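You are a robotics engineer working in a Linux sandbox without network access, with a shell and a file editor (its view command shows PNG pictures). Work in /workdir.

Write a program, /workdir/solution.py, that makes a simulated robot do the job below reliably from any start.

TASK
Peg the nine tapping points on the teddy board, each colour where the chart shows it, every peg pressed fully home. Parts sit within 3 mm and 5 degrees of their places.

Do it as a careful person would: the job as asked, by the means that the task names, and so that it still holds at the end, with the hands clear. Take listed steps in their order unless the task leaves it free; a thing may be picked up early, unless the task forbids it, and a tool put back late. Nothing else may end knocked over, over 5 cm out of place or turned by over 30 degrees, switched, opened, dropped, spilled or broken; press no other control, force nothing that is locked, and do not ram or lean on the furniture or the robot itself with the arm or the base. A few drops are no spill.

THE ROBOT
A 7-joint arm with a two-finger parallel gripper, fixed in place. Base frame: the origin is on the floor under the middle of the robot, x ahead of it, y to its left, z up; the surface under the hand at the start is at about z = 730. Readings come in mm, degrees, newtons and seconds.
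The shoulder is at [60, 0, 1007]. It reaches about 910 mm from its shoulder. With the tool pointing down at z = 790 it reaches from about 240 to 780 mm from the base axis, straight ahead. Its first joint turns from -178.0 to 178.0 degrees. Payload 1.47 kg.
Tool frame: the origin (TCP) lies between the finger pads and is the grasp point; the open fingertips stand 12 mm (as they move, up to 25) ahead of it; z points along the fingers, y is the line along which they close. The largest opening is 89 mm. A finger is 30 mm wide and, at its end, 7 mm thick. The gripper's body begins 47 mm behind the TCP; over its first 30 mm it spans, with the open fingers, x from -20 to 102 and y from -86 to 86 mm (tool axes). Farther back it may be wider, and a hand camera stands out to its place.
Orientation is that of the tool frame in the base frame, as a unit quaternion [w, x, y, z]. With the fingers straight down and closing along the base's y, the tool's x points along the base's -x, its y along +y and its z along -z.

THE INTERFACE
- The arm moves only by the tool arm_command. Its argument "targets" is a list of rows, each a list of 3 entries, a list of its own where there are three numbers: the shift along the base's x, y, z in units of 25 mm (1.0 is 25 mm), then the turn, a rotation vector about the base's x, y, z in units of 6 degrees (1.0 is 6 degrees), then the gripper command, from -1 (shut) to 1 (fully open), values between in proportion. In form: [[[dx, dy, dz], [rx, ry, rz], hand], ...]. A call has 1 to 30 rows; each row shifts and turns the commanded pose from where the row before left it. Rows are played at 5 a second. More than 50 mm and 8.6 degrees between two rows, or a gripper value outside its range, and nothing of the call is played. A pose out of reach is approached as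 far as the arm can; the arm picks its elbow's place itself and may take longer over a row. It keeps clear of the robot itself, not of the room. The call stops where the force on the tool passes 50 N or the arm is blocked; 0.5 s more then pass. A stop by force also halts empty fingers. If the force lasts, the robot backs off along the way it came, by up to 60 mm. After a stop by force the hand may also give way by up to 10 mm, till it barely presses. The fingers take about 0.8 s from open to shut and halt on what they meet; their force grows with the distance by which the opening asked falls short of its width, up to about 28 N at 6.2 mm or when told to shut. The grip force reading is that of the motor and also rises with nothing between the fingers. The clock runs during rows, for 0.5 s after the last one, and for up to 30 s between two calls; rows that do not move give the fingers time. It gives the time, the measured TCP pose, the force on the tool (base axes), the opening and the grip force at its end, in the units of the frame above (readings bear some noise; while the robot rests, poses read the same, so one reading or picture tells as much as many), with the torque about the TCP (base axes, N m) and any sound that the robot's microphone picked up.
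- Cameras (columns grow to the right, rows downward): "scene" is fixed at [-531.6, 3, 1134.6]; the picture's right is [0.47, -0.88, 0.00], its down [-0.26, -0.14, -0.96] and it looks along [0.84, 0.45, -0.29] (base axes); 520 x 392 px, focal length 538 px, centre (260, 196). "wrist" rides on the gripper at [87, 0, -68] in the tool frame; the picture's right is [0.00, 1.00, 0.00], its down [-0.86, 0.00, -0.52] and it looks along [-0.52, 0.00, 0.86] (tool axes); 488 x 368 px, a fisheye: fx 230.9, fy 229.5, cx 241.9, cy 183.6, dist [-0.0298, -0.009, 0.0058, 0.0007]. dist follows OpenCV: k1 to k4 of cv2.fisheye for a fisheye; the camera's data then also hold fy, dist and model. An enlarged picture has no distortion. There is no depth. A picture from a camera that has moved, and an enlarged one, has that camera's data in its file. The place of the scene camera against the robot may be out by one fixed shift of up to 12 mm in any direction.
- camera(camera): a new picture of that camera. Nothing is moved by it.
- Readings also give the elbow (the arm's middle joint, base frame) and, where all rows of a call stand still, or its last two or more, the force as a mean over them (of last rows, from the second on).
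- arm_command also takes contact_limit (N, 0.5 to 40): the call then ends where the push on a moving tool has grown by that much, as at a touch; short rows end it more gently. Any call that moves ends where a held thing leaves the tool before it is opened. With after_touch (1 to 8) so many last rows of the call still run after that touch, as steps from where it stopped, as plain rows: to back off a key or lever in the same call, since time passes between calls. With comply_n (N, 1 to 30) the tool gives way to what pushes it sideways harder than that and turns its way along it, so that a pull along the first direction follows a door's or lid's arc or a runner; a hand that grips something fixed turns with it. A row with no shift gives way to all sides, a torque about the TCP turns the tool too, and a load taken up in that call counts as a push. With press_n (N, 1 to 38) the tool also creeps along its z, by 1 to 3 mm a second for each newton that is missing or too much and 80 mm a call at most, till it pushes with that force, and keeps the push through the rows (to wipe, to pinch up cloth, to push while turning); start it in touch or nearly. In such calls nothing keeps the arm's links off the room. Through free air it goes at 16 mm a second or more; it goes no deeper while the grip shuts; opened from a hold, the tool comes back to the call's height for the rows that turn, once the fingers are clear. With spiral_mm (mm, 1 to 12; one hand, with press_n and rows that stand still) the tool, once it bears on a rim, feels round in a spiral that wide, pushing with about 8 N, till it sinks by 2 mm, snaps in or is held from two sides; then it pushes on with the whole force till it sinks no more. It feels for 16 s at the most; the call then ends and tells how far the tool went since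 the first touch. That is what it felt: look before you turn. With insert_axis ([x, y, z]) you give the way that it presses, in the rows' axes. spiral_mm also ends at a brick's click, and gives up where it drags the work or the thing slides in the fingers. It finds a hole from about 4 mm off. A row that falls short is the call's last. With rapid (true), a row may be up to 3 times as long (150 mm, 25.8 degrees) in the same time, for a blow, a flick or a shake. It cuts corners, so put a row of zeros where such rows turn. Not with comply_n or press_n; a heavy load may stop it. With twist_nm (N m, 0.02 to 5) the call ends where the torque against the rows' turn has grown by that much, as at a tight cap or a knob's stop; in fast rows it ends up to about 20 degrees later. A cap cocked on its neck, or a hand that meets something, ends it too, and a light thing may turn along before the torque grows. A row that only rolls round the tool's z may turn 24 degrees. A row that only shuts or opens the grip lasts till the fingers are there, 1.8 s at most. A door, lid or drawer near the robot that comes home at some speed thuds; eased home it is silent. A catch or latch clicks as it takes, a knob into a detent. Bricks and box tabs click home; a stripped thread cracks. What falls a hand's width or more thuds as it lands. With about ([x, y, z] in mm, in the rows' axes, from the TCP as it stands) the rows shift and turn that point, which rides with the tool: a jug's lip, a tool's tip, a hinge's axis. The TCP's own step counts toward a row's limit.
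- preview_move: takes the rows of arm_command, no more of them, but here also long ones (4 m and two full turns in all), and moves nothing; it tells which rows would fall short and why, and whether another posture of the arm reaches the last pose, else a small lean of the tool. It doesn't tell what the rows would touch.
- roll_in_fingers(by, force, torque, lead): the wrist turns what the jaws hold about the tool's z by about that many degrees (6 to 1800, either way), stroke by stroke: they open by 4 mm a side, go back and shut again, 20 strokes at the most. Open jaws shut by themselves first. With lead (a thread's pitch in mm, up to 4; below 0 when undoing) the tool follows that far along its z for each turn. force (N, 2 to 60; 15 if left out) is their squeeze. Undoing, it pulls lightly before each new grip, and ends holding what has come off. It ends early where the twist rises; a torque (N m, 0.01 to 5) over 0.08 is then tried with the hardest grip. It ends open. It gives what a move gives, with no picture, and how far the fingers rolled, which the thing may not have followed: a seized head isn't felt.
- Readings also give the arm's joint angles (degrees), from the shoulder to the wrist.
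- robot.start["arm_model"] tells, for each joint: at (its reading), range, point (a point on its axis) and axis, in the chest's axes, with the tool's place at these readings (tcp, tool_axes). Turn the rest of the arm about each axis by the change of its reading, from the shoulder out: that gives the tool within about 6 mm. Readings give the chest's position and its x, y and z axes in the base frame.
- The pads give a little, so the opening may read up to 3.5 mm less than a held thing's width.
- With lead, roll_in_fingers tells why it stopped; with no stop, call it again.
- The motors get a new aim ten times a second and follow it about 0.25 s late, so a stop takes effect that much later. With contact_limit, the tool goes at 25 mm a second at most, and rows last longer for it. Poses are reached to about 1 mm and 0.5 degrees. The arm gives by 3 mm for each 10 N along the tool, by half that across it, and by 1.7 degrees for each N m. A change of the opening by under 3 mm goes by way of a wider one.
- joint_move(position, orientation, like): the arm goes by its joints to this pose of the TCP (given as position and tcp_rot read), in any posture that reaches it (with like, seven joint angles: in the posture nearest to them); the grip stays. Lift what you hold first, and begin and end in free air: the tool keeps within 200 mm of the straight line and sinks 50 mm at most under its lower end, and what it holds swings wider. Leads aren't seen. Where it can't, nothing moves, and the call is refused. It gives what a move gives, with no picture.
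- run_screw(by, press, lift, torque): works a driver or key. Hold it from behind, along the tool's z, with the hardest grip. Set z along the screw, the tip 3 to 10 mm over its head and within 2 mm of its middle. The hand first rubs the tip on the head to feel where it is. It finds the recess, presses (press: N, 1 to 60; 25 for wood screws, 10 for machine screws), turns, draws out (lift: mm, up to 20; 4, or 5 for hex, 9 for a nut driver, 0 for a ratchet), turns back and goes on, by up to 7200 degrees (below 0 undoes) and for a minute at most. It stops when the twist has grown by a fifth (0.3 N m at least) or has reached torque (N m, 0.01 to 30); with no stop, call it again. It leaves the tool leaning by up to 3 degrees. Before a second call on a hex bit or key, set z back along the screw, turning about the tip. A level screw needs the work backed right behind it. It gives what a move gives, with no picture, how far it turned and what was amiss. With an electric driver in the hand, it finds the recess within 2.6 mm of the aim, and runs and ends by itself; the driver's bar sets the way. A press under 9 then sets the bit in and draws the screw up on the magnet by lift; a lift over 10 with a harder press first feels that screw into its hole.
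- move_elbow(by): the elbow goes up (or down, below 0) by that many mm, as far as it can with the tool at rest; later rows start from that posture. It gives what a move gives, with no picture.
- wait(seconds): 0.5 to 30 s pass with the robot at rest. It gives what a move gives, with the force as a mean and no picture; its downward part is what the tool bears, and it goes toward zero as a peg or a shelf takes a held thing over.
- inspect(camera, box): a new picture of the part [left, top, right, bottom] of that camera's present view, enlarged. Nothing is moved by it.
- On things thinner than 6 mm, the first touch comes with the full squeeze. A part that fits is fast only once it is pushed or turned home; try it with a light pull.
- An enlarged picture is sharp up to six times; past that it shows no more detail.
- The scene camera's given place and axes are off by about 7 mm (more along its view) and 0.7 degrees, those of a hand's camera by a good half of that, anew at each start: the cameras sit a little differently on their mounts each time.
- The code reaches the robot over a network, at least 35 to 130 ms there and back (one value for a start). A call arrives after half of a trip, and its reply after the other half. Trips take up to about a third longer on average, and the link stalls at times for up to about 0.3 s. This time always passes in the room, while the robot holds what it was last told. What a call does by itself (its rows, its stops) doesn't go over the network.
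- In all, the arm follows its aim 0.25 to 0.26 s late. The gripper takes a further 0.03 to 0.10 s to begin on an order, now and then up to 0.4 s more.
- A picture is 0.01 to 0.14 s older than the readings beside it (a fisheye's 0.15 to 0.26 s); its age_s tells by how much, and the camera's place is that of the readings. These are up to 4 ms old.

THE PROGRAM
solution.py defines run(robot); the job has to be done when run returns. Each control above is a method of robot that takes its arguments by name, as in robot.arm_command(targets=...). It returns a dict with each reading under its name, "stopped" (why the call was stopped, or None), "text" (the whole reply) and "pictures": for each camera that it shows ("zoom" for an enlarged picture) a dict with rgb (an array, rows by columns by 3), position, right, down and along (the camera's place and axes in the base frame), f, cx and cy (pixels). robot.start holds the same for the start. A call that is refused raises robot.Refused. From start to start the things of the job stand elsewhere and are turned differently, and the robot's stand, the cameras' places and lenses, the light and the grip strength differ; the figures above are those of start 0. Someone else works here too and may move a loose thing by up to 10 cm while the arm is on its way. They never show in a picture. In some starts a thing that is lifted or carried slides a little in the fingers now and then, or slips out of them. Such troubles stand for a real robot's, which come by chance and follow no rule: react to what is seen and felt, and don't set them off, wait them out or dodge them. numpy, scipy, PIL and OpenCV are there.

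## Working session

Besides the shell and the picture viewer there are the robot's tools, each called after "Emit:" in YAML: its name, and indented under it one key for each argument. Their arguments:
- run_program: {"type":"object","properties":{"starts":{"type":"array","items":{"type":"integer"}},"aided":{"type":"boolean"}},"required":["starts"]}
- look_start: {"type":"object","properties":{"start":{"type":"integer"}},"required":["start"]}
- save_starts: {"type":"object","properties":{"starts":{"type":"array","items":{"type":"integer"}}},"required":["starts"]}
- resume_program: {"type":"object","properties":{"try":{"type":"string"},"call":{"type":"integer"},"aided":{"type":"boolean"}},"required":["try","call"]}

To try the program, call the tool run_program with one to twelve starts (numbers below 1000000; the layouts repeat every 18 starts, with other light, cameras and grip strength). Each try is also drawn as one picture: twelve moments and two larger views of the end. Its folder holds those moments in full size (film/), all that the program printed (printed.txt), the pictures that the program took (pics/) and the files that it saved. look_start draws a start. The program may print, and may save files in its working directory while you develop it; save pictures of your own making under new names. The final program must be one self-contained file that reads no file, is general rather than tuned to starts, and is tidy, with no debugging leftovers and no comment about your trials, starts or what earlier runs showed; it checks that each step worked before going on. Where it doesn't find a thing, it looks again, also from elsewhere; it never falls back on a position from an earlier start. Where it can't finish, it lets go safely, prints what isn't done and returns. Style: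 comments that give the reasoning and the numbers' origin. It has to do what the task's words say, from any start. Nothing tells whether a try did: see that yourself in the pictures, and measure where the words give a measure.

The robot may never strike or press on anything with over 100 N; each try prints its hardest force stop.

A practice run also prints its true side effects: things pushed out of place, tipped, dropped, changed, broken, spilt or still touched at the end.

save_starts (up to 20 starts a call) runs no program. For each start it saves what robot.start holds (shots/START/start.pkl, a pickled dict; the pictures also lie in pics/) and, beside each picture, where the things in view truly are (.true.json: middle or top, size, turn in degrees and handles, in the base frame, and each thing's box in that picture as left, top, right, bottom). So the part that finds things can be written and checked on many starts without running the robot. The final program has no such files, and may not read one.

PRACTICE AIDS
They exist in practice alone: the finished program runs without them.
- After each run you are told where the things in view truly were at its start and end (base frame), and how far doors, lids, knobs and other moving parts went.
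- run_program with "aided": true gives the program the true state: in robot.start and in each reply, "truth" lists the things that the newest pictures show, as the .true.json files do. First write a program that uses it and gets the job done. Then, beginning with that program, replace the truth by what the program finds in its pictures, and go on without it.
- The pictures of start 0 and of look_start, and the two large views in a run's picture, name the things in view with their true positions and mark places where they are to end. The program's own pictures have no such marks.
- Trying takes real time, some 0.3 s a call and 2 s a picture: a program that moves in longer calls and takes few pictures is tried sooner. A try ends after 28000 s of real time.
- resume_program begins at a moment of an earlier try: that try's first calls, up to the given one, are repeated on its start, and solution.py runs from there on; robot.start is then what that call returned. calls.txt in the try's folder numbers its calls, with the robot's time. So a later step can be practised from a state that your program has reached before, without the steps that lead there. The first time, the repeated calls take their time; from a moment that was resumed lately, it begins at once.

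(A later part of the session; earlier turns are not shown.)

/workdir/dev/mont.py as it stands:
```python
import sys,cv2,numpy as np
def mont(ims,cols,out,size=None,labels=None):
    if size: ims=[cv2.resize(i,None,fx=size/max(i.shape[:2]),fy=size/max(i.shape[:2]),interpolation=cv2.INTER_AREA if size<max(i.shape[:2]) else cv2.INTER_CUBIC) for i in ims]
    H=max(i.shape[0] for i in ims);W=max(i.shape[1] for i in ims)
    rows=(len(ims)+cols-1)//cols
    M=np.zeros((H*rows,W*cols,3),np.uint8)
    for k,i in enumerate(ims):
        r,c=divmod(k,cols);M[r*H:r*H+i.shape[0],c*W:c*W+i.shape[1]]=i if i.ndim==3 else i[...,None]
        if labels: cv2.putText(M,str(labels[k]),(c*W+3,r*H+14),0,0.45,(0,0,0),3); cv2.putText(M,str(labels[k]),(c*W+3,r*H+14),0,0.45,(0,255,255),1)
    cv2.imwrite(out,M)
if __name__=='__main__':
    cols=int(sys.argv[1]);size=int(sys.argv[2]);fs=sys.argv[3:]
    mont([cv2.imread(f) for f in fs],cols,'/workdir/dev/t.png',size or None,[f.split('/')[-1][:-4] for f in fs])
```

```bash
cd /workdir; cat dev/src/50_pegs.py dev/src/60_plan.py
```

```text
# ------------------------------------------------------------------- the pegs
def outline_pattern():
    """Where a peg's outline is tested: place along the axis, radius, radius
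    of the edge's rounding, angle round the axis, and 1 for the stem."""
    rows = []
    for part, radius, sides, ends in (
            (0, HEAD_R, np.linspace(-5.5, 9.5, 7), ((-HEAD_L / 2, DOME, -1, 11), (HEAD_L / 2, 0.5, 1, 9))),
            (1, STEM_R, np.linspace(13, 22.5, 5), ((TIP, 2.0, 1, 7),))):
        rows += [(s, radius, 0, a, part) for s in sides for a in (0, np.pi)]
        for s, rounding, way, count in ends:
            rows += [(s - way * rounding, radius - rounding, rounding, way * a, part)
                     for a in (np.arange(count) + 0.5) * np.pi / count]
    return np.array(rows).T


OUTLINE = outline_pattern()
ON_STEM = OUTLINE[4] > 0
BOARD_GLOW = np.float32([1, 0.78, 0.6])     # the light that the board throws on a peg's sides


def outline(heads, axes, eye):
    """For pegs in many poses: points of the outline seen from an eye, their
    outward directions, and which of them the head doesn't hide."""
    s, radius, rounding, around = OUTLINE[:4]
    cos, sin = np.cos(around), np.sin(around)
    ray = unit(heads + 5 * axes - eye)
    facing = dot(ray, axes)[:, None] + 1e-9
    side = unit(np.cross(axes, ray) + 1e-9)
    frame = np.stack([axes, side, np.sign(facing) * np.cross(axes, side)], 1)
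    # Seen aslant, each end is an ellipse; these are its normals.
    normals = unit(np.stack(np.broadcast_arrays(cos * (np.abs(facing) + 1e-3), sin), -1))
    outward = normals @ np.stack([side, np.cross(ray, side)], 1)
    points = heads[:, None] + np.stack([s, radius * cos, radius * sin], 1) @ frame + rounding[:, None] * outward
    past_head = radius * sin + (s - HEAD_L / 2) * np.sqrt(np.maximum(1 / facing ** 2 - 1, 0))
    return points, outward, ~ON_STEM | (facing < 0) | (np.hypot(radius * cos, past_head) > HEAD_R + 0.5)


class Evidence:
    """Tells how well pegs of one colour, in many poses, suit a view.  With no
    colour it goes by edges alone: in the hand's shade, colours mislead."""

    def __init__(self, view, colour, table):
        self.view, self.colour, self.board = view, colour, table.board
        rgb = cv2.GaussianBlur(view.rgb, (0, 0), 0.8) / np.float32(table.white)
        self.roots = np.sqrt(rgb)
        if colour:
            head, warmed = likeness(rgb, colour, 0.4), likeness(rgb / BOARD_GLOW, colour, 0.6)
            self.like = np.float32(np.dstack([head, np.maximum(head, warmed), likeness(rgb, "stem", 0.5)]))

    def __call__(self, heads, axes, width):
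        """Mean over the outline of: an edge lies within `width`, with the right
        colour inside.  Where it lacks, the outline counts against the pose."""
        view = self.view
        points, outward, shown = outline(heads, axes, view.eye)
        middle = view.pixels(points)
        step = view.pixels(points + outward) - middle
        width = max(width, 0.8 / np.median(norm(step)))
        edge = norm(view.sample(middle - width * step, self.roots) - view.sample(middle + width * step, self.roots))
        if not self.colour:
            return ((edge / (edge + 0.03) - 0.35) * shown).mean(1)
        inner, outer = (view.sample(middle + way * (width + 0.6) * step, self.like) for way in (-1, 1))
        on_board = box_distance(heads - TIP * UP, self.board)[:, None] < 5
        head = np.where(on_board, inner[..., 1], inner[..., 0])
        good = edge / (edge + 0.06) * np.where(ON_STEM, inner[..., 2], head)
        if self.colour != "white":      # the grey table looks like white in shade
            good *= np.where(ON_STEM, 1, 1 - 0.3 * outer[..., 0])
        shown[:, ON_STEM] &= box_distance(points[:, ON_STEM], self.board) > 0      # else it is in a hole
        return ((good - 0.25) * (shown & view.covers(middle))).mean(1)


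def fit_peg(evidence, guess, spread):
    """(score, Peg) for the best pose within some mm of a guess.  Pegs mostly
    stand or lie flat, so any other tilt needs clear evidence."""
    ways = np.array(across(guess.axis))

    def score(x, part):
        axes = unit(guess.axis + x[:, 3:] @ ways)
        askew = np.abs((angle(axes, UP) + 45) % 90 - 45)
        return (np.mean([e(x[:, :3], axes, 0.3 + 1.2 * part ** 2) for e in evidence], 0)
                - 0.05 * askew / (askew + 6))

    best, x = climb(score, [*guess.head, 0, 0], np.array([spread] * 3 + [0.15] * 2))
    return best, Peg(x[:3], unit(guess.axis + x[3:] @ ways))


def search_peg(evidence, near, reach):
    """(score, Peg) for a peg whose head is near a point, whichever way it lies."""
    random = np.random.default_rng(0)
    fits = []
    # Each range of tilts has a search of its own, lest a lucky try crowd it out.
    for tilts in ((0, 8), (15, 65), (80, 100), (100, 130)):
        lean = random.uniform(*tilts, (1200, 1)) * turn(UP, random.uniform(0, 360, 1200))[:, :, 0]
        heads, axes = near + random.normal(size=lean.shape) * reach / 2, -rotation(lean)[:, :, 2]
        for width in (3.5, 2.5, 1.7):
            best = np.argsort(-np.mean([e(heads, axes, width) for e in evidence], 0))[:20]
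            guess = Peg(heads[best[0]], axes[best[0]])
            heads, axes = np.repeat(heads[best], 20, 0), np.repeat(axes[best], 20, 0)
            heads = heads + random.normal(size=heads.shape) * width / 2
            axes = unit(axes + random.normal(size=axes.shape) * width * tilts[1] ** 0.5 / 200)
        fits.append(fit_peg(evidence, guess, 1.5))
    return max(fits, key=lambda f: f[0])


def fit_held(shots, held):
    """The Peg, in tool axes, that shots (evidence, place, tool) show in the
    fingers.  It can only slide and turn between the pads.  The hand camera
    tells depth poorly, so small moves are favoured."""
    def poses(x):
        return held.head + x[:, :3], apply(turn(Y, x[:, 3]), held.axis)

    def score(x, part):
        heads, axes = poses(x)
        fits = [evidence(place + heads @ tool.T, axes @ tool.T, 0.22 + 1.2 * part ** 2)
                for evidence, place, tool in shots]
        return np.mean(fits, 0) - 0.012 * np.log1p(dot(x, x / np.array([3, 1, 3, 6]) ** 2))

    tries = np.random.default_rng(0).normal(size=(3000, 4)) * [4, 0, 4, 12]
    starts = [np.zeros(4), *tries[np.argsort(-score(tries, 1))[:2]]]
    _, x = max((climb(score, start, np.array([1.5, 0.4, 1.5, 5])) for start in starts), key=lambda f: f[0])
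    return Peg(*(part[0] for part in poses(x[None])))


def blobs(view, scale, colour, white):
    """Two maps of a view with `scale` pixels for each mm: how well a patch suits
    a colour, and how much it looks like a head, which is ringed by something else."""
    shrink = min(1.0, 0.7 / scale)
    rgb = cv2.resize(view.rgb, None, fx=shrink, fy=shrink, interpolation=cv2.INTER_AREA) / np.float32(white)
    scale *= shrink
    like = cv2.GaussianBlur(likeness(rgb, colour, 0.7), (0, 0), 2.5 * scale)
    level = like
    if colour == "white":           # it is a fifth brighter than the grey table, and no more
        level = cv2.GaussianBlur(5 * np.log(rgb.mean(-1) + 0.05), (0, 0), 2.5 * scale)
    if colour == "orange":          # it has the hue of the bear's fur, but twice as much of it
        level = cv2.GaussianBlur(2 * np.log(np.abs(rgb[..., 0] - rgb[..., 2]) + 0.05), (0, 0), 2.5 * scale)
    ring = np.sort([np.roll(level, np.round(19 * scale * way[:2]).astype(int), (0, 1))
                    for way in turn(UP, np.arange(0, 360, 30))[:, :, 0]], 0)[-3]
    return cv2.resize(np.dstack([like, np.clip(level - ring, 0, 1) * like]).astype(np.float32), tuple(view.size))


def possible_pegs(views, table, colour, around, reach):
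    """(score, Peg) for what may be a peg of a colour within reach of a point, best first.

    Blobs that line up in several views give places, from a lying head's height
    to that of one standing on the board; the outline decides between them."""
    ticks = np.arange(-reach, reach + 1, 3.0)
    points = np.concatenate([plane(np.append(around[:2], table.z + height), X, Y, ticks, ticks)
                             for height in (9, 17, 25, 31, 37, 45, 52)])
    sums, seen = np.zeros((*points.shape[:2], 2)), np.zeros(points.shape[:2])
    for view in views:
        pixels = view.pixels(points)
        covered = view.covers(pixels, 8)
        if covered.any():
            scale = view.focal[0] / np.median(norm(points[covered][::20] - view.eye))
            sums += covered[..., None] * view.sample(pixels, blobs(view, scale, colour, table.white))
            seen += covered
    keep = (seen > 1) & (sums[..., 0] > 0.25 * seen) & (sums[..., 1] > 0.03 * seen)
    # Print on the board or the chart is no peg: a head stands off them.
    keep[keep] = table.distance(points[keep]) > 6
    points, votes = points[keep], sums[keep, 1] / (seen[keep] + 2)
    if not len(points):
        return []
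    evidence = [Evidence(view, colour, table) for view in views]
    rankings = [votes]
    if colour == "black":           # against a dark gap it makes no blob, but has its outline
        points, votes = (a[np.argsort(-votes)[:6000]] for a in (points, votes))
        standing = np.tile(-UP, (len(points), 1))
        rankings = [votes, np.sum([e(points, standing, 2.0) for e in evidence], 0)
                    / (2 + np.sum([v.covers(v.pixels(points)) for v in views], 0))]
    found, fresh = [], np.ones(len(points), bool)
    for ranking in rankings * 3:
        i = np.argmax(ranking * fresh)
        if not fresh[i] or ranking[i] < 0.55 * ranking.max():
            continue
        fresh &= norm((points - points[i]) * [1, 1, 0.3]) > 16
        showing = sorted((e for e in evidence if e.view.covers(e.view.pixels(points[i]), 8)),
                         key=lambda e: norm(points[i] - e.view.eye) / e.view.focal[0])[:4]
        # Of a white peg, the lit top makes the blob.
        score, peg = search_peg(showing, points[i] - (6 * UP if colour == "white" else 0), 9)
        if score > 0.05 and table.distance(peg.head) > 5.5:
            found.append((score + votes[i] / 3, score, peg))
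    return [(score, peg) for _, score, peg in sorted(found, key=lambda f: -f[0])]


# ---------------------------------------------------------------------- grips
PLAY = 8.0                          # the fingers open by so much more than the peg's width
FINGER_ROOM = 2.5                   # left between the fingertips and the board
BACK_OFF = 45.0                     # from a grip to the pose before it

# The peg in tool axes, the tool in the peg's axes, and the width between the pads.
Grips = namedtuple("Grips", "head axis tool width cost")


def pad_reach(heads, axes):
    """How far the pads reach from the middle of a held head toward its stem."""
    return FINGER_HALF * np.abs(axes[..., 0]) + FINGER_END * axes[..., 2] - dot(heads, axes)


def side_grips():
    """Grips across the head: good if its straight part lies well inside the pads."""
    slant, x, z = grid(np.arange(-142.5, 143, 7.5), np.arange(-12, 13, 3), np.arange(14.5, 29, 1.5))
    heads, axes = np.stack([x, 0 * x, z], 1), turn(Y, slant)[:, :, 2]
    line = heads[:, None] + np.arange(DOME - HEAD_L / 2 + 0.25, HEAD_L / 2, 0.5)[:, None] * axes[:, None]
    inside = np.minimum(FINGER_HALF - np.abs(line[..., 0]), FINGER_END - line[..., 2])
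    length = 0.5 * np.clip(inside / 3, 0, 1).sum(1)
    cost = (beyond(length, 10, 99) / 2) ** 2 + (x / 14) ** 2 + (slant / 60) ** 2
    return [a[length > 6] for a in (heads, axes, turn(Y, -slant), 0 * x + 2 * HEAD_R, cost)]


def end_grips():
    """Grips from end to end, for a lying peg with no room at its sides."""
    way, x, z = grid((-1, 1), np.arange(-10, 11, 2.5), np.arange(15, 22, 1.5))
    heads = np.stack([x, -way * STEM_L / 2, z], 1)
    cost = 7 + (beyond(np.minimum(FINGER_HALF - np.abs(x), FINGER_END - z), 7, 99) / 1.2) ** 2
    return [heads, np.outer(way, Y), turn(X, 90 * way), 0 * x + HEAD_L + STEM_L, cost]


GRIPS = Grips(*map(np.concatenate, zip(side_grips(), end_grips())))


def one_grip(held):
    """The grip on a peg that is held."""
    if abs(held.axis[1]) > 0.5:
        tool, width = turn(X, 90 * np.sign(held.axis[1])), HEAD_L + STEM_L
    else:
        tool, width = np.array([np.cross(Y, held.axis), Y, held.axis]), 2 * HEAD_R
    return Grips(*(np.array([part]) for part in (*held, tool, width, 0.0)))


def way_out(tools):
    """The most upward direction in which the open fingers can leave a peg."""
    return unit(UP - tools[..., 2:, 1] * tools[..., 1])


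class Site:
    """A place for a peg, and for each grip and each roll about the peg's axis
    the hand's pose there and its cost.  Room is checked only when asked for."""

    def __init__(self, arm, table, colour, peg, seat=False, grips=GRIPS):
        self.table, self.colour, self.peg, self.seat, self.grips = table, colour, peg, seat, grips
        level, other = across(peg.axis)
        rolls = np.arange(0, 360, 15) if angle(peg.axis, -UP) < 60 else np.add.outer(
            range(0, 360, 90), (-37, -26, -16, -8, 0, 8, 16, 26, 37)).ravel()
        self.tools = (turn(peg.axis, rolls) @ np.stack([-other, level, peg.axis], 1))[None] @ grips.tool[:, None]
        self.places = peg.head - apply(self.tools, grips.head[:, None])
        self.costs = np.zeros(self.places.shape[:2])
        if seat:
            # Pads that reach past the head leave it proud, to be pressed home
            # afterwards.  The stem stands by itself from about half its length on.
            proud = np.maximum(0, pad_reach(grips.head, grips.axis) + FINGER_ROOM - HEAD_L / 2)[:, None]
            self.places += proud[..., None] * UP
            self.costs += np.where(proud > 7, np.inf, 2 * (proud > 0) + (proud / 3.5) ** 2)
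        up = self.tools[..., 2, :]
        lean = np.degrees(np.arccos(np.clip(-up[..., 2], -1, 1)))
        lowest = (self.places[..., 2] + FINGER_END * up[..., 2] - 13.5 * np.abs(up[..., 0])
                  - ((grips.width[:, None] + PLAY) / 2 + 7) * np.abs(up[..., 1]))
        under = table.origin[2] if (np.abs(table.on_board(peg.head)[:2]) < BOARD[:2] / 2 - 15).all() else table.z
        self.costs[(lean > 62) | (lowest < under + 1.2)] = np.inf
        some = np.isfinite(self.costs)
        self.costs[some] += (lean[some] / 40) ** 2 + np.maximum(
            *(arm.strain(self.places[some] + rise * UP, self.tools[some]) for rise in (0, BACK_OFF)))
        self.checked = np.zeros(len(grips.cost), bool)
        if seat and any(peg_distance(peg.head, p) < HEAD_R for c, p in table.pegs.items() if c != colour):
            self.costs[:] = np.inf

    def check(self, some):
        """Adds the cost of little room, at the peg and on the way to it."""
        some = some[~self.checked[some]]
        self.checked[some] = True
        for width in np.unique(self.grips.width[some]):
            same = some[self.grips.width[some] == width]
            which, rolls = np.nonzero(np.isfinite(self.costs[same]))
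            if not len(rolls):
                continue
            places, tools = self.places[same[which], rolls], self.tools[same[which], rolls]
            # The first test is for touching; the others, begun a little higher so
            # that the surface under the peg doesn't count, are for a margin.
            room = np.array([self.table.clearance(places + rise * way_out(tools), tools,
                                                  hand_shape(width + PLAY), [self.colour], far=7)
                             for rise in (0, 3, 12, 26, BACK_OFF)])
            self.costs[same[which], rolls] += np.where(
                room.min(0) < 1.2, np.inf, (beyond(room[1:].min(0), 6, 99) / 1.6) ** 2)

    def pose(self, grip, like):
        """The best pose for a grip; of equal ones, the nearest to an orientation."""
        roll = np.argmin(self.costs[grip] + norm(turn_between(like, self.tools[grip])) / 200)
        return self.places[grip, roll], self.tools[grip, roll]


def site_as_held(arm, table, colour, peg, seat, held):
    """The Site for putting a peg somewhere as it is held; None if that can't be done."""
    site = Site(arm, table, colour, peg, seat, one_grip(held))
    site.check(np.array([0]))
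    return site if np.isfinite(site.costs).any() else None


def best_grip(source, goal, under=np.inf):
    """(cost, index) of the best grip that works at two sites, if it costs less than `under`."""
    while True:
        costs = GRIPS.cost + source.costs.min(1) + goal.costs.min(1)
        order = np.argsort(costs)[:(costs < under).sum()]
        if not len(order):
            return np.inf, None
        unchecked = order[~(source.checked & goal.checked)[order]]
        if order[0] not in unchecked:
            return costs[order[0]], order[0]
        source.check(unchecked[:16])
        goal.check(unchecked[:16][np.isfinite(source.costs[unchecked[:16]].min(1))])


def resting_places(table, colour):
    """Poses in which a peg can lie or stand on the board, clear of its edges,
    its holes and other pegs."""
    others = [peg for c, peg in table.pegs.items() if c != colour]
    for x, y in ((0, -95), (55, -5), (-45, -95), (45, -105), (20, 70)):
        lying = [Peg(table.at(x, y, HEAD_R), axis) for axis in turn(UP, np.arange(0, 360, 45))[:, :, 0]]
        for peg in lying + [Peg(table.at(x, y, TIP), -UP)]:
            if all(peg_distance(peg_shape(peg)[:, :3], other).min() > 22 for other in others):
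                yield peg


def plan(arm, table, colour, seat, detour):
    """(cost, grip, source, goal) for a peg's next move.  The goal is its seat;
    or, where a grip that can take it up can't put it in, a place to lay it
    down and grip it anew, which costs `detour` more."""
    source, seat = Site(arm, table, colour, table.pegs[colour]), Site(arm, table, colour, seat, seat=True)
    best = (*best_grip(source, seat), source, seat)
    if best[0] > detour + 4:
        for peg in resting_places(table, colour):
            rest = Site(arm, table, colour, peg)
            second, _ = best_grip(rest, seat, best[0] - detour)
            if np.isfinite(second):
                first, grip = best_grip(source, rest, best[0] - detour - second)
                if grip is not None:
                    best = (first + second + detour, grip, source, rest)
    return best
```

```bash
cd /workdir; cat dev/src/70_job.py
```

```text
# -------------------------------------------------------------------- the job
SURE = 0.14         # from close by, a peg's outline scores 0.17 or more, other things under 0.12
CARRY = 32.0        # over the board: 10 mm above the heads of the pegs in it
HOVER = 13.0        # from this height the hand camera sees the stem's end against the white ring
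TRIES = 8           # for each peg; a lying one takes three moves without any mishap
# Where to look for pegs, in board axes: round the board, then farther out.
NEAR_FIELDS = ((-170, -110), (-170, 110), (10, 170), (200, 110), (200, -110), (10, -170))
FAR_FIELDS = ((0, 0), (-330, -100), (-330, 120), (340, 170), (370, 0), (340, -150))


class Job:
    def __init__(self, robot):
        self.robot, self.arm = robot, Arm(robot)
        self.eyes = Eyes(robot, self.arm)
        self.table = None
        self.points = {}            # colour: the name of its point, after the chart
        self.home = set()           # colours that are pressed home
        self.tries = dict.fromkeys(HUES, 0)
        self.held = None            # the Peg in the fingers, in tool axes

    def hole(self, colour):
        return self.table.at(*POINTS[self.points[colour]])

    def seat(self, colour):
        """A peg as it has to end."""
        return Peg(self.hole(colour) + HEAD_L / 2 * UP, -UP)

    # ------------------------------------------------------------- looking
    def look(self, target, distance, radius, prefer, without=()):
        spread = min(24.0, np.degrees(radius / distance))
        pose = find_view(self.arm, self.table, target, distance, prefer, without, spread)
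        travel(self.arm, self.table, *pose, self.held)
        return self.eyes.enlarged(target, radius)

    def look_twice(self, target, distance, radius, without=()):
        """Two views of a place, aslant and far enough apart to tell depth.  The
        lanes beside the board are best seen along their length."""
        views = []

        def prefer(rays, tools):
            cost = (beyond(angle(rays, -UP), 27, 40) / 6) ** 2 + (rays @ self.table.axes[:, 0] / 0.5) ** 2
            return cost + sum((beyond(angle(rays, unit(target - v.eye)), 48, 180) / 8) ** 2 for v in views)

        for _ in range(2):
            views.append(self.look(target, distance, radius, prefer, without))
        return views

    def survey(self, fields):
        views = []
        for x, y in fields:
            try:
                views += self.look_twice(self.table.at(x, y, 5), 290, 170, HUES)
            except Trouble as trouble:
                print(f"no view of the field at ({x:.0f}, {y:.0f}): {trouble}")
        return views

    def find_board(self):
        """Looks down from high up, first where the start's pictures suggest."""
        level = np.array([*self.arm.shoulder[:2], TABLE_Z + BOARD[2]])
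        hints = [spot_board(View(picture), level + 150 * X, 750) for picture in self.robot.start["pictures"].values()]
        away = max(hints, key=lambda hint: hint[0])[1] - level
        for heading in np.degrees(np.arctan2(away[1], away[0])) + np.array([0, -50, 50, -100, 100, -150, 150]):
            out = turn(UP, heading)[:, 0]
            supposed = Table(level + 520 * out, heading - 90)
            try:
                travel(self.arm, supposed, *find_view(self.arm, supposed, supposed.origin, 430, along(0.45 * out - UP)))
            except Trouble:
                continue
            score, origin, yaw = spot_board(self.eyes.whole(), supposed.origin, 350)
            if score > 0.6:
                self.table = Table(origin, yaw)
                return
        raise Trouble("the board was not found")

    def measure_board(self):
        """Views with the hand turned and leant in different ways, which tells the
        camera's errors from the board's place."""
        views, used = [], []

        def prefer(rays, tools):
            return (beyond(angle(rays, -UP), 0, 30) / 8) ** 2 + sum(
                (beyond(norm(turn_between(tool, tools)), 80, 180) / 20) ** 2
                + (beyond(angle(tools[:, :, 2], tool[:, 2]), 25, 180) / 12) ** 2 for tool in used[-2:])

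        for count in range(1, 7):
            views.append(self.look(self.table.at(-5, 18), 290, 135, prefer))
            used.append(self.arm.tool)
            try:
                if count >= 3:
                    self.eyes.mount = calibrate(views, self.table, self.eyes.mount)
                    return views
            except Trouble as trouble:
                print(f"{trouble}; looking again")
        raise Trouble("the board could not be measured")

    def track_board(self):
        """The board is loose: looks whether it has been pushed."""
        table = self.table
        score, origin, yaw = spot_board(self.look(table.origin, 340, 260, along(-UP, 25)), table.origin, 130)
        if score > 0.6 and norm(origin - table.origin) + 2 * norm(turn_between(table.axes, turn(UP, yaw))) > 4:
            self.move_board(origin, yaw)

    def move_board(self, origin, yaw):
        self.table.set_board(origin, yaw)
        self.table.pegs.update({colour: self.seat(colour) for colour in self.home})

    def find_chart(self):
        """The chart stands behind the bear's head."""
        for x, distance in ((-60, 340), (0, 400), (-140, 380), (80, 380)):
            try:
                view = self.look(self.table.at(x, 290, 110), distance, 0.68 * distance,
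                                 along(self.table.axes @ [0, 0.75, -0.66], 20))
                self.table.chart, self.points = read_chart(view, self.table)
                return
            except Trouble as trouble:
                print(f"{trouble}; looking again")
        raise Trouble("the chart could not be read")

    def prepare(self):
        self.arm.aim_fingers(2 * HEAD_R + PLAY)
        self.arm.raise_elbow()
        self.find_board()
        table, views = self.table, self.measure_board()
        table.white = ring_white(views, table)
        self.find_chart()
        views += self.survey(NEAR_FIELDS)
        self.eyes.mount = calibrate(views, table, self.eyes.mount)
        table.clutter = find_strips(views, table)
        table.clutter += find_clutter(views, table)
        leads = {colour: possible_pegs(views, table, colour, table.at(20, 0), 380) for colour in HUES}
        table.pegs = {colour: found[0][1] for colour, found in leads.items() if found}
        # All pegs are in the way of the hand, so doubts are cleared before any is touched.
        for colour, found in leads.items():
            if not found or (len(found) > 1 and found[1][0] > found[0][0] - 0.1):
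                try:
                    self.locate(colour, [peg for _, peg in found])
                except Trouble as trouble:
                    print(f"{colour}: {trouble}")

    def guesses(self, colour, leads, near):
        """Places to look for a peg: the likely ones, then round about, then everywhere."""
        table = self.table
        yield from leads
        for point in near:
            views = self.survey([table.on_board(point)[:2]])
            yield from (peg for _, peg in possible_pegs(views, table, colour, point, 190))
        for fields in (NEAR_FIELDS, FAR_FIELDS):
            yield from (peg for _, peg in possible_pegs(self.survey(fields), table, colour, table.at(20, 0), 480))

    def locate(self, colour, leads, near=()):
        """Measures a peg from close by; gives the evidence of it."""
        table = self.table
        table.pegs.pop(colour, None)
        for guess in self.guesses(colour, leads, [*near, *(peg.head for peg in leads[:1])]):
            table.pegs[colour] = guess
            try:
                views = self.look_twice(guess.head, 170, 52, [colour])
            except Trouble:
                continue
            for score, peg in possible_pegs(views, table, colour, guess.head, 36):
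                if score > SURE:
                    # Any other peg that was thought to be in this very place is not.
                    for other in [c for c, p in table.pegs.items() if c != colour and norm(p.head - peg.head) < HEAD_R]:
                        del table.pegs[other]
                        self.home.discard(other)
                    table.pegs[colour] = peg
                    return [Evidence(view, colour, table) for view in views]
        table.pegs.pop(colour, None)
        raise Trouble("the peg was not found")

    # ------------------------------------------------------------ handling
    def in_hand(self):
        """The held peg in the base frame."""
        return Peg(self.arm.place + self.arm.tool @ self.held.head, self.arm.tool @ self.held.axis)

    def height(self):
        """Of the held peg's lowest point over the board's top; below 0 in a hole."""
        shape = peg_shape(self.in_hand())
        return (shape[:, 2] - shape[:, 3]).min() - self.table.origin[2]

    def pose_for(self, head, axis, tool):
        """The pose nearest to an orientation that gives the held peg this place and axis."""
        now = tool @ self.held.axis
        tool = turn(unit(np.cross(now, axis)), angle(now, axis)) @ tool
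        return head - tool @ self.held.head, tool

    def grasp(self, colour, place, tool, width, evidence):
        arm, peg, out = self.arm, self.table.pegs[colour], way_out(tool)
        arm.aim_fingers(width + PLAY)
        travel(arm, self.table, place + BACK_OFF * out, tool)
        # Someone may have moved the peg while the arm was on its way.  The fingers
        # may hide it from this view, so every third try goes ahead regardless.
        last = Evidence(self.eyes.enlarged(peg.head, 40), colour, self.table)
        _, seen = fit_peg(evidence + [last], peg, 1.0)
        if fit_peg([last], seen, 0.7)[0] < SURE / 2 and self.tries[colour] % 3:
            raise Trouble("the peg is no longer where it was")
        place = place + seen.head - peg.head
        arm.move(place + 24 * out, tool)
        if arm.move(place, tool, step=3, contact_limit=4):
            arm.settle(place, tool)
        elif norm(arm.place - place) < 2.5:     # a fingertip on the table
            arm.shift(out)
        else:
            raise Trouble("the fingers met something on the way down")
        arm.set_fingers(0)
        if not width - 3.5 < arm.gap < width + 1.5:
            raise Trouble(f"the fingers shut to {arm.gap:.1f} mm instead of {width:.0f}")
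        # The pads centre the peg between them and square it to themselves.
        head, axis = (seen.head - arm.place) @ arm.tool, seen.axis @ arm.tool
        axis = unit(axis * ([0, 1, 0] if width > 2 * HEAD_R else [1, 0, 1]))
        self.held = Peg(np.array([head[0], -axis[1] * STEM_L / 2, head[2]]), axis)

    def lift(self):
        """Slowly at first, for the stem may be in a hole."""
        arm = self.arm
        if not (arm.shift(STEM_L * UP, step=3.5, contact_limit=10) and arm.shift(max(0, CARRY - self.height()) * UP)):
            raise Trouble("the peg did not come up: " + str(arm.reading["stopped"]))

    def let_go(self, colour):
        """Takes the load off, opens a little and rises clear."""
        arm = self.arm
        if arm.force[2] > 2.5:
            arm.shift(0.4 * arm.force[2] * UP)
        if self.held is not None:
            self.table.pegs[colour] = self.seat(colour) if colour in self.home else self.in_hand()
        self.held = None
        if arm.grip < -0.9:
            arm.set_fingers(max(arm.gap, 2 * HEAD_R) + PLAY - 1)
        clear = self.table.origin[2] + CARRY + FINGER_END + 10
        if arm.place[2] < clear:
            arm.shift(18 * way_out(arm.tool), step=6)
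            arm.shift(max(0, clear - arm.place[2]) * UP)

    def hover(self, colour, site, grip):
        """Takes the held peg over a site and some way down, and measures from both
        heights how it now sits in the fingers.  Gives the upper view."""
        arm, table = self.arm, self.table
        place, tool = site.pose(grip, arm.tool)
        shape = peg_shape(Peg(place + tool @ self.held.head, tool @ self.held.axis))
        place = place + (table.origin[2] + CARRY - (shape[:, 2] - shape[:, 3]).min()) * UP
        travel(arm, table, place, tool, self.held, [colour])
        shots = []
        for drop in (0, CARRY - HOVER):
            if drop and not arm.shift(-drop * UP, step=5, contact_limit=3):
                arm.shift(5 * UP)
            if arm.gap < site.grips.width[grip] - 3.5:
                raise Trouble("the peg slipped out")
            view = self.eyes.enlarged(self.in_hand().head - (22 - drop) * UP, 46 - drop / 2)
            shots.append((Evidence(view, None, table), arm.place, arm.tool))
        self.held = fit_held(shots, self.held)
        return shots[0][0].view

    def carry(self, colour, site, grip):
        """Brings the held peg over a site, by another pose if it has slid so far
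        that the planned one can't be trusted.  Gives a view of the site."""
        for _ in range(3):
            view = self.hover(colour, site, grip)
            if norm(self.held.head - site.grips.head[grip]) < 4 and angle(self.held.axis, site.grips.axis[grip]) < 10:
                return view
            site, grip = site_as_held(self.arm, self.table, colour, site.peg, site.seat, self.held), 0
            if site is None:
                break
            self.lift()
        raise Trouble("the peg has slid too far in the fingers")

    def put_down(self, colour, peg):
        arm = self.arm
        place, tool = self.pose_for(*peg, arm.tool)
        if arm.move(place + 4 * UP, tool, contact_limit=3):
            arm.shift(-10 * UP, step=1, contact_limit=1.5)
        self.let_go(colour)

    def enter(self, hole, spiral):
        """Puts the stem's end into a hole; tells whether it went in.  From 4 mm
        deep on, the hole's ribs brake it."""
        arm = self.arm
        place, tool = self.pose_for(hole + (TIP + 4) * UP, -UP, arm.tool)
        if arm.move(place, tool, contact_limit=4):
            arm.settle(place, tool)
            arm.shift(-10 * UP, step=1.5, contact_limit=4)
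        if -4 < self.height() < 8:
            arm.press(5, spiral_mm=spiral)
        return self.height() <= -4

    def insert(self, colour, site, grip):
        arm, table = self.arm, self.table
        for spiral in (5, 8):
            view, hole = self.carry(colour, site, grip), self.hole(colour)
            # Measured in the same picture as the peg, the hole shares its errors.
            ring = find_ring(view, hole, 6) if angle(unit(view.eye - hole), UP) < 50 else hole
            if ring is not None and norm(ring - hole) > 2:
                self.move_board(table.origin + ring - hole, table.yaw)
            arm.snapped = False
            if (ring is not None or spiral > 5) and self.enter(hole if ring is None else ring, spiral):
                break
            self.lift()
            self.track_board()
            site, grip = site_as_held(arm, table, colour, self.seat(colour), True, self.held), 0
            if site is None:
                raise Trouble("the peg can't be put in as it is held")
        else:
            raise Trouble("the stem did not find the hole")
        proud = pad_reach(*self.held) + 1.5 - HEAD_L / 2
        if proud <= 0:
            self.press(colour)
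        else:
            arm.ease()
            arm.shift(-max(0, STEM_L - proud + self.height()) * UP, step=1.2, contact_limit=6)
            arm.ease()
        self.let_go(colour)

    def press(self, colour):
        """Presses the held peg till it snaps home, which takes about 7 N; from
        15 N on it would slide in the fingers.  Pushing bends the arm outward,
        which jams the stem and drags the board, so it gives way between pushes."""
        arm = self.arm
        for force in (5, 10, 11, 13):
            if not arm.snapped:
                arm.ease()
                arm.press(force)
        if arm.snapped:
            self.home.add(colour)

    def press_again(self, colour, evidence):
        """Grips a peg that stands in its own hole, and presses it home."""
        arm, peg, seat = self.arm, self.table.pegs[colour], self.seat(colour)
        site = Site(arm, self.table, colour, seat, seat=True)
        _, grip = best_grip(site, site)
        if grip is None:
            raise Trouble("no room to press the peg home")
        place, tool = site.pose(grip, arm.tool)
        arm.snapped = False
        self.grasp(colour, place + peg.head - seat.head, tool, GRIPS.width[grip], evidence)
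        held = self.in_hand()
        if angle(held.axis, -UP) > 2.5:         # set upright about the stem's middle
            pivot = TIP - STEM_L / 2
            arm.move(*self.pose_for(held.head + pivot * (held.axis + UP), -UP, tool), contact_limit=6)
        self.press(colour)
        if self.height() < 1.2 - STEM_L:        # one that was home already makes no sound
            self.home.add(colour)
        self.let_go(colour)

    def peg_in(self, colour):
        """One move of a peg: into its hole, or to a place with a better grip."""
        arm, table = self.arm, self.table
        evidence = self.locate(colour, [table.pegs[colour]] if colour in table.pegs else [])
        peg = table.pegs[colour]
        tip = peg.head + TIP * peg.axis - self.hole(colour)
        if norm(tip[:2]) < 2 * HOLE_R and tip[2] < -3 and angle(peg.axis, -UP) < 16:
            self.press_again(colour, evidence)
            return
        _, grip, source, goal = plan(arm, table, colour, self.seat(colour), 6 + 4 * self.tries[colour])
        if grip is None:
            raise Trouble("no room to grip the peg")
        self.grasp(colour, *source.pose(grip, arm.tool), GRIPS.width[grip], evidence)
        self.lift()
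        if goal.seat:
            self.insert(colour, goal, grip)
        else:
            self.carry(colour, goal, grip)
            self.put_down(colour, goal.peg)

    def set_aside(self, colour):
        """Puts the held peg down on a free part of the board."""
        self.lift()
        for peg in resting_places(self.table, colour):
            site = site_as_held(self.arm, self.table, colour, peg, False, self.held)
            if site is not None:
                self.carry(colour, site, 0)
                self.put_down(colour, peg)
                return
        raise Trouble("no place to put the peg down")

    def recover(self, colour):
        """After trouble: empties the hand without dropping anything, and finds a
        peg that has fallen, since it may lie in the way of the next."""
        arm = self.arm
        if self.held is not None and arm.gap > HEAD_R:
            try:
                self.set_aside(colour)
            except Trouble as trouble:
                print(f"{colour}: {trouble}")
                if arm.gap > HEAD_R:
                    arm.shift(-max(0, self.height() + BOARD[2] + 2) * UP, step=2.5, contact_limit=2)
        fallen = self.held is not None and arm.gap <= HEAD_R
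        self.let_go(colour)
        if fallen:
            try:
                self.locate(colour, [], [arm.place])
            except Trouble as trouble:
                print(f"{colour}: {trouble}")

    # ---------------------------------------------------------- the order
    def next_colour(self, colours):
        """Easy pegs go first, which makes room for the awkward ones."""
        costs = {}
        for colour in sorted(colours, key=lambda c: self.tries[c]):
            costs[colour] = 1000 + self.tries[colour]
            if colour in self.table.pegs:
                cost = plan(self.arm, self.table, colour, self.seat(colour), np.inf)[0]
                costs[colour] = min(cost, 100) + 2 * max(0, self.tries[colour] - 1)
                if costs[colour] < 2:
                    break
        return min(costs, key=costs.get)

    def check_board(self):
        """Looks at the pegs in the board; gives the colours that don't look right.
        From this far, a peg's place is told to within 3 mm."""
        views = self.look_twice(self.table.at(-10, 15, 25), 260, 125, HUES)
        fits = {colour: fit_peg([Evidence(view, colour, self.table) for view in views], self.seat(colour), 2)
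                for colour in self.home}
        return {colour for colour, (score, peg) in fits.items()
                if score < 0.7 * SURE or norm(peg.head - self.seat(colour).head) > 4.5}

    def work(self):
        doubted = set()
        while True:
            colours = [colour for colour in HUES if colour not in self.home and self.tries[colour] < TRIES]
            if not colours:
                # A peg in doubt is measured from close by and pressed again, which settles it.
                colours = sorted(self.check_board() - doubted)
                if not colours:
                    return
                print("looking closer at: " + ", ".join(colours))
                doubted.update(colours)
                self.home.difference_update(colours)
            colour = self.next_colour(colours)
            self.tries[colour] += 1
            try:
                self.peg_in(colour)
            except Trouble as trouble:
                print(f"{colour}: {trouble}")
                self.recover(colour)


def run(robot):
    job = Job(robot)
    for _ in range(3):
        try:
            if not job.points or not job.table.pegs:
                job.prepare()
            job.work()
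            break
        except Trouble as trouble:
            print(trouble)
    missing = [colour for colour in HUES if colour not in job.home]
    print("not done: " + ", ".join(missing) if missing else "all nine pegs are home")
```

```bash
cd /workdir; cat dev/spy.py dev/held.py dev/t19.py dev/off.py; ls runs dev
```

```text
# ---- development wrapper: logs, uses truth only for printing
import pickle, time as _time
_run=run; LOG=open('log.txt','w'); PICS=[]
def say(*a): print(*a,file=LOG,flush=True)
def r1(v): return np.round(np.asarray(v,float),1).tolist()
class Spy:
    def __init__(s,robot): s.r=robot; s.start=robot.start; s.Refused=robot.Refused; s.T={}; s.n=0; s.t=0
    def __getattr__(s,name):
        f=getattr(s.r,name)
        def g(**k):
            o=f(**k); s.n+=1; s.t=o.get('time_s',s.t)
            for t in o.get('truth',[]): s.T[t['name']]=t
            if name=='arm_command':
                a=np.array([r[0] for r in k['targets']]).sum(0)*25; opt={x:y for x,y in k.items() if x not in('targets','insert_axis')}
                extra=[l for l in o['text'].split('\n') if any(w in l for w in ('heard','spiral','touch','short'))]
                say('   #%d t%.0f'%(s.n,s.t),len(k['targets']),r1(a),opt or '','->',o['position'],'F',o.get('mean force',o['contact_force']),'gap',o['finger_gap'],(o['stopped'] or '')[:64],' '.join(extra)[:150])
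            else:
                say('   #%d'%s.n,name)
                for p in o.get('pictures',{}).values(): PICS.append(dict(n=s.n,pic=p,reading={x:y for x,y in o.items() if x!='pictures'}))
            return o
        return g
def err(job,colour,peg):
    t=job.robot.T.get(colour+' peg')
    return '' if t is None else 'err %s tilt %.1f/%s'%(r1(peg.head+7*peg.axis-t['centre']),angle(peg.axis,-UP),t.get('tilt'))
def wrap(name,after=None):
    f=getattr(Job,name)
    def g(self,*a,**k):
        say(name,a[0] if a and isinstance(a[0],str) else r1(a[0]-self.table.origin) if name=='move_board' else '','cpu %.0f'%_time.process_time())
        try: r=f(self,*a,**k)
        except Trouble as e: say('TROUBLE in',name,e); raise
        if after: say('=',name,after(self,a,r))
        return r
    setattr(Job,name,g)
for n in ('find_board','measure_board','find_chart','survey','put_down','press','press_again','set_aside','track_board','move_board','let_go','lift','recover','check_board','peg_in'): wrap(n)
wrap('prepare',lambda j,a,r:(r1(j.table.origin),r1(j.table.yaw),r1(j.eyes.mount),len(j.table.clutter),{c:err(j,c,p) for c,p in j.table.pegs.items()}))
wrap('locate',lambda j,a,r:(a[0],r1(j.table.on_board(j.table.pegs[a[0]].head)),err(j,a[0],j.table.pegs[a[0]])))
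wrap('grasp',lambda j,a,r:(a[0],r1(j.held.head),r1(np.degrees(np.arctan2(j.held.axis[0],j.held.axis[2]))),'lean %.0f'%angle(j.arm.tool[:,2],-UP),j.arm.reading['joint angles']))
wrap('hover',lambda j,a,r:(a[0],r1(j.held.head),r1(np.degrees(np.arctan2(j.held.axis[0],j.held.axis[2]))),err(j,a[0],j.in_hand())))
wrap('insert'); wrap('enter',lambda j,a,r:(r,r1(a[0]-j.hole(min(j.points,key=lambda c:norm(j.hole(c)-a[0])))),r1(j.height())))
def _wrapf(name,show):
    f=globals()[name]
    def g(*a,**k):
        r=f(*a,**k); say('  ~',name,show(a,r)); return r
    globals()[name]=g
_wrapf('fit_held',lambda a,r:(r1(a[1].head),r1(np.degrees(np.arctan2(a[1].axis[0],a[1].axis[2]))),r1(r.head-a[1].head),r1(angle(r.axis,a[1].axis))))
_wrapf('possible_pegs',lambda a,r:(a[2],[(round(float(s),2),r1(a[1].on_board(p.head)),int(angle(p.axis,-UP))) for s,p in r]))
_wrapf('spot_board',lambda a,r:(round(r[0],2),r1(r[1]),r[2]))
_wrapf('plan',lambda a,r:(a[2],round(float(r[0]),1),r[3].seat))
_fit=fit_peg
def fit_peg(ev,guess,spread):
    r=_fit(ev,guess,spread)
    if spread!=1.5: say('  ~ fit',ev[0].colour,len(ev),round(float(r[0]),2),r1(r[1].head-guess.head),r1(angle(r[1].axis,guess.axis)))
    return r
JOB=[None]; _init=Job.__init__
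def init(self,robot): _init(self,robot); JOB[0]=self
Job.__init__=init
def run(robot):
    spy=Spy(robot)
    try: _run(spy)
    finally:
        j=JOB[0]; print('t=%.0f calls=%d cpu=%.0f'%(spy.t,spy.n,_time.process_time()),'tries',''.join(str(v) for v in j.tries.values()))
        for p in PICS: p['pic']={k:(cv2.imencode('.png',v)[1] if k=='rgb' else v) for k,v in p['pic'].items()}
        tb=j.table
        pickle.dump(dict(start=robot.start,pics=PICS,mount=j.eyes.mount,white=tb and tb.white,table=tb and dict(origin=tb.origin,yaw=tb.yaw,chart=tb.chart and tuple(tb.chart),clutter=[tuple(c) for c in tb.clutter],pegs={c:tuple(p) for c,p in tb.pegs.items()})),open('log.pkl','wb'))
exec(open('/workdir/dev/off.py').read())
def quat(q): w,x,y,z=q; return Rotation.from_quat([x,y,z,w]).as_matrix()
def axes_of(p): return np.stack([unit(p[k]) for k in ('right','down','along')],1)
def load(d):
    D=pickle.load(open(d+'/log.pkl','rb'))
    for p in D['pics']: p['pic']['rgb']=cv2.imdecode(p['pic']['rgb'],1)
    w=D['start']['pictures']['wrist']; R0=quat(D['start']['tcp_rot']); K=axes_of(w).T@R0; off=(np.array(w['position'])-D['start']['position'])@R0
    for p in D['pics']:
        p['tool']=axes_of(p['pic'])@K; p['place']=np.array(p['pic']['position'])-p['tool']@off
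        p['T']={t['name']:t for t in p['reading'].get('truth',[])}
    D['L']=open(d+'/log.txt').read().split('\n'); D['P']={p['n']:p for p in D['pics']}
    return D
def table_of(D):
    t=D['table']; tb=Table(t['origin'],t['yaw']); tb.white=D['white']; tb.chart=t['chart'] and Box(*t['chart']); tb.clutter=[Box(*c) for c in t['clutter']]; return tb
def held_cases(pat):
    out=[]
    for d in sorted(glob.glob('/workdir/'+pat)):
        if not os.path.exists(d+'/log.pkl'): continue
        D=load(d); L=D['L']; g=None; tb=table_of(D)
        for i,l in enumerate(L):
            if l.startswith('= grasp'): g=eval(l[8:]); first=True
            if '~ fit_held' in l:
                ns=[int(re.match(r'   #(\d+)',x)[1]) for x in L[i-5:i] if 'inspect' in x][-2:]; ps=[D['P'][n] for n in ns]
                if abs(g[1][1])>3: continue
                prior=Peg(np.array(g[1]),turn(Y,g[2])[:,2]); p=ps[-1]
                T=p['T'].get(g[0]+' peg')
                if T is None: continue
                c=(np.array(T['centre'])-p['place'])@p['tool']-(prior.head+7*prior.axis)
                out.append(dict(d=d.split('/')[-1],n=ns[0],shots=[(q['pic'],D['mount'],q['place'],q['tool']) for q in ps],colour=g[0],prior=tuple(prior),white=D['white'],origin=tb.origin,yaw=tb.yaw,off=c,dt=angle(p['tool']@prior.axis,-UP)-T['tilt'],first=first)); first=False
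    return out
def held_set():
    C=pickle.load(open('/workdir/dev/held.pkl','rb'))
    for c in C:
        tb=c['tb']=Table(c['origin'],c['yaw']); tb.white=c['white']; c['prior']=Peg(*c['prior']); c['views']=[View(s[0],s[1]) for s in c['shots']]
    return C
if __name__=='__main__':
    C=held_cases(sys.argv[1])
    for c in C:
        if norm(c['off'])>2.3 or abs(c['dt'])>2.5: print(c['d'],c['n'],c['colour'],c['off'].round(1),round(c['dt'],1),c['first'])
    print(len(C)); pickle.dump(C,open('/workdir/dev/held.pkl','wb'))
exec(open('/workdir/dev/held.py').read().split("if __name__")[0])
C=held_set(); ims=[];lab=[]
for c in C:
    if c['first'] and ((c['d'][-1],c['colour']) in (('4','blue'),('9','red'),('9','purple'),('3','purple'))):
        h=fit_held([(Evidence(v,None,c['tb']),s[2],s[3]) for v,s in zip(c['views'],c['shots'])],c['prior'])
        for v,s in zip(c['views'],c['shots']):
            im=draw(v,Peg(s[2]+s[3]@h.head,s[3]@h.axis)); ims.append(im); lab.append('%s %d'%(c['d'],c['n']))
mont(ims,4,'/workdir/dev/t.png',470,labels=lab)
import sys,pickle,time,glob,json,re; sys.path.insert(0,'/workdir/dev')
for f in sorted(glob.glob('/workdir/dev/src/*.py')): exec(compile(open(f).read(),f,'exec'))
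from mont import mont
np.set_printoptions(precision=2,suppress=True,linewidth=200)
def logs(pat='runs/00[89]*'):
    for d in sorted(glob.glob('/workdir/'+pat),key=lambda d:int(d.split('start')[1])):
        D=pickle.load(open(d+'/log.pkl','rb')); yield int(d.split('start')[1]),D,{e['name']:e for e in D['log']}
def bgr(rgb): return np.clip(rgb,0,255).astype(np.uint8)[:,:,::-1].copy()
import os
cal=pickle.load(open('/workdir/dev/cal.pkl','rb'))
def white_of(L,m,tb):
    w=[]
    for i in range(3):
        v=View(L['board%d'%i]['pic'],m)
        ring=np.array([tb.at(*p)+7.6*turn(UP,np.arange(0,360,30))[:,:,0] for p in POINTS.values()])
        w.append(np.median(v.sample(v.pixels(ring)).reshape(-1,3),0))
    return np.mean(w,0)
def draw(v,peg,im=None,col=(0,255,255)):
    im=bgr(v.rgb) if im is None else im
    P,n,sh=outline(peg.head[None],peg.axis[None],v.eye)
    for p in v.pixels(P[0][sh[0]]): cv2.circle(im,(int(p[0]*16),int(p[1]*16)),24,col,-1,cv2.LINE_AA,4)
    return im
dev:
base.py
build.sh
cal.pkl
collect.py
ex1.py
ex2.py
ex3.py
ex4.py
grid.py
held.pkl
held.py
kin.py
list.py
maps.pkl
mont.py
off.py
sheet.py
sheet_scene0.png
sheet_scene1.png
sheet_wrist0.png
sheet_wrist1.png
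showlog.py
spy.py
src
src_v1
t.png
t1.py
t10.py
t11.py
t12.py
t13.py
t14.py
t15.py
t16.py
t17.py
t18.py
t19.py
t2.py
t3.py
t4.py
t5.py
t6.py
t7.py
t8.py
t9.py
t9b.py

runs:
002_start17
004_start17
005_start1
006_start9
007_start21
008_start11
008_start13
008_start16
009_start0
009_start1
009_start10
009_start14
009_start15
009_start17
009_start29
009_start3
009_start4
009_start5
009_start7
009_start8
010_start4
010_start9
011_start0
011_start3
011_start4
011_start9
```

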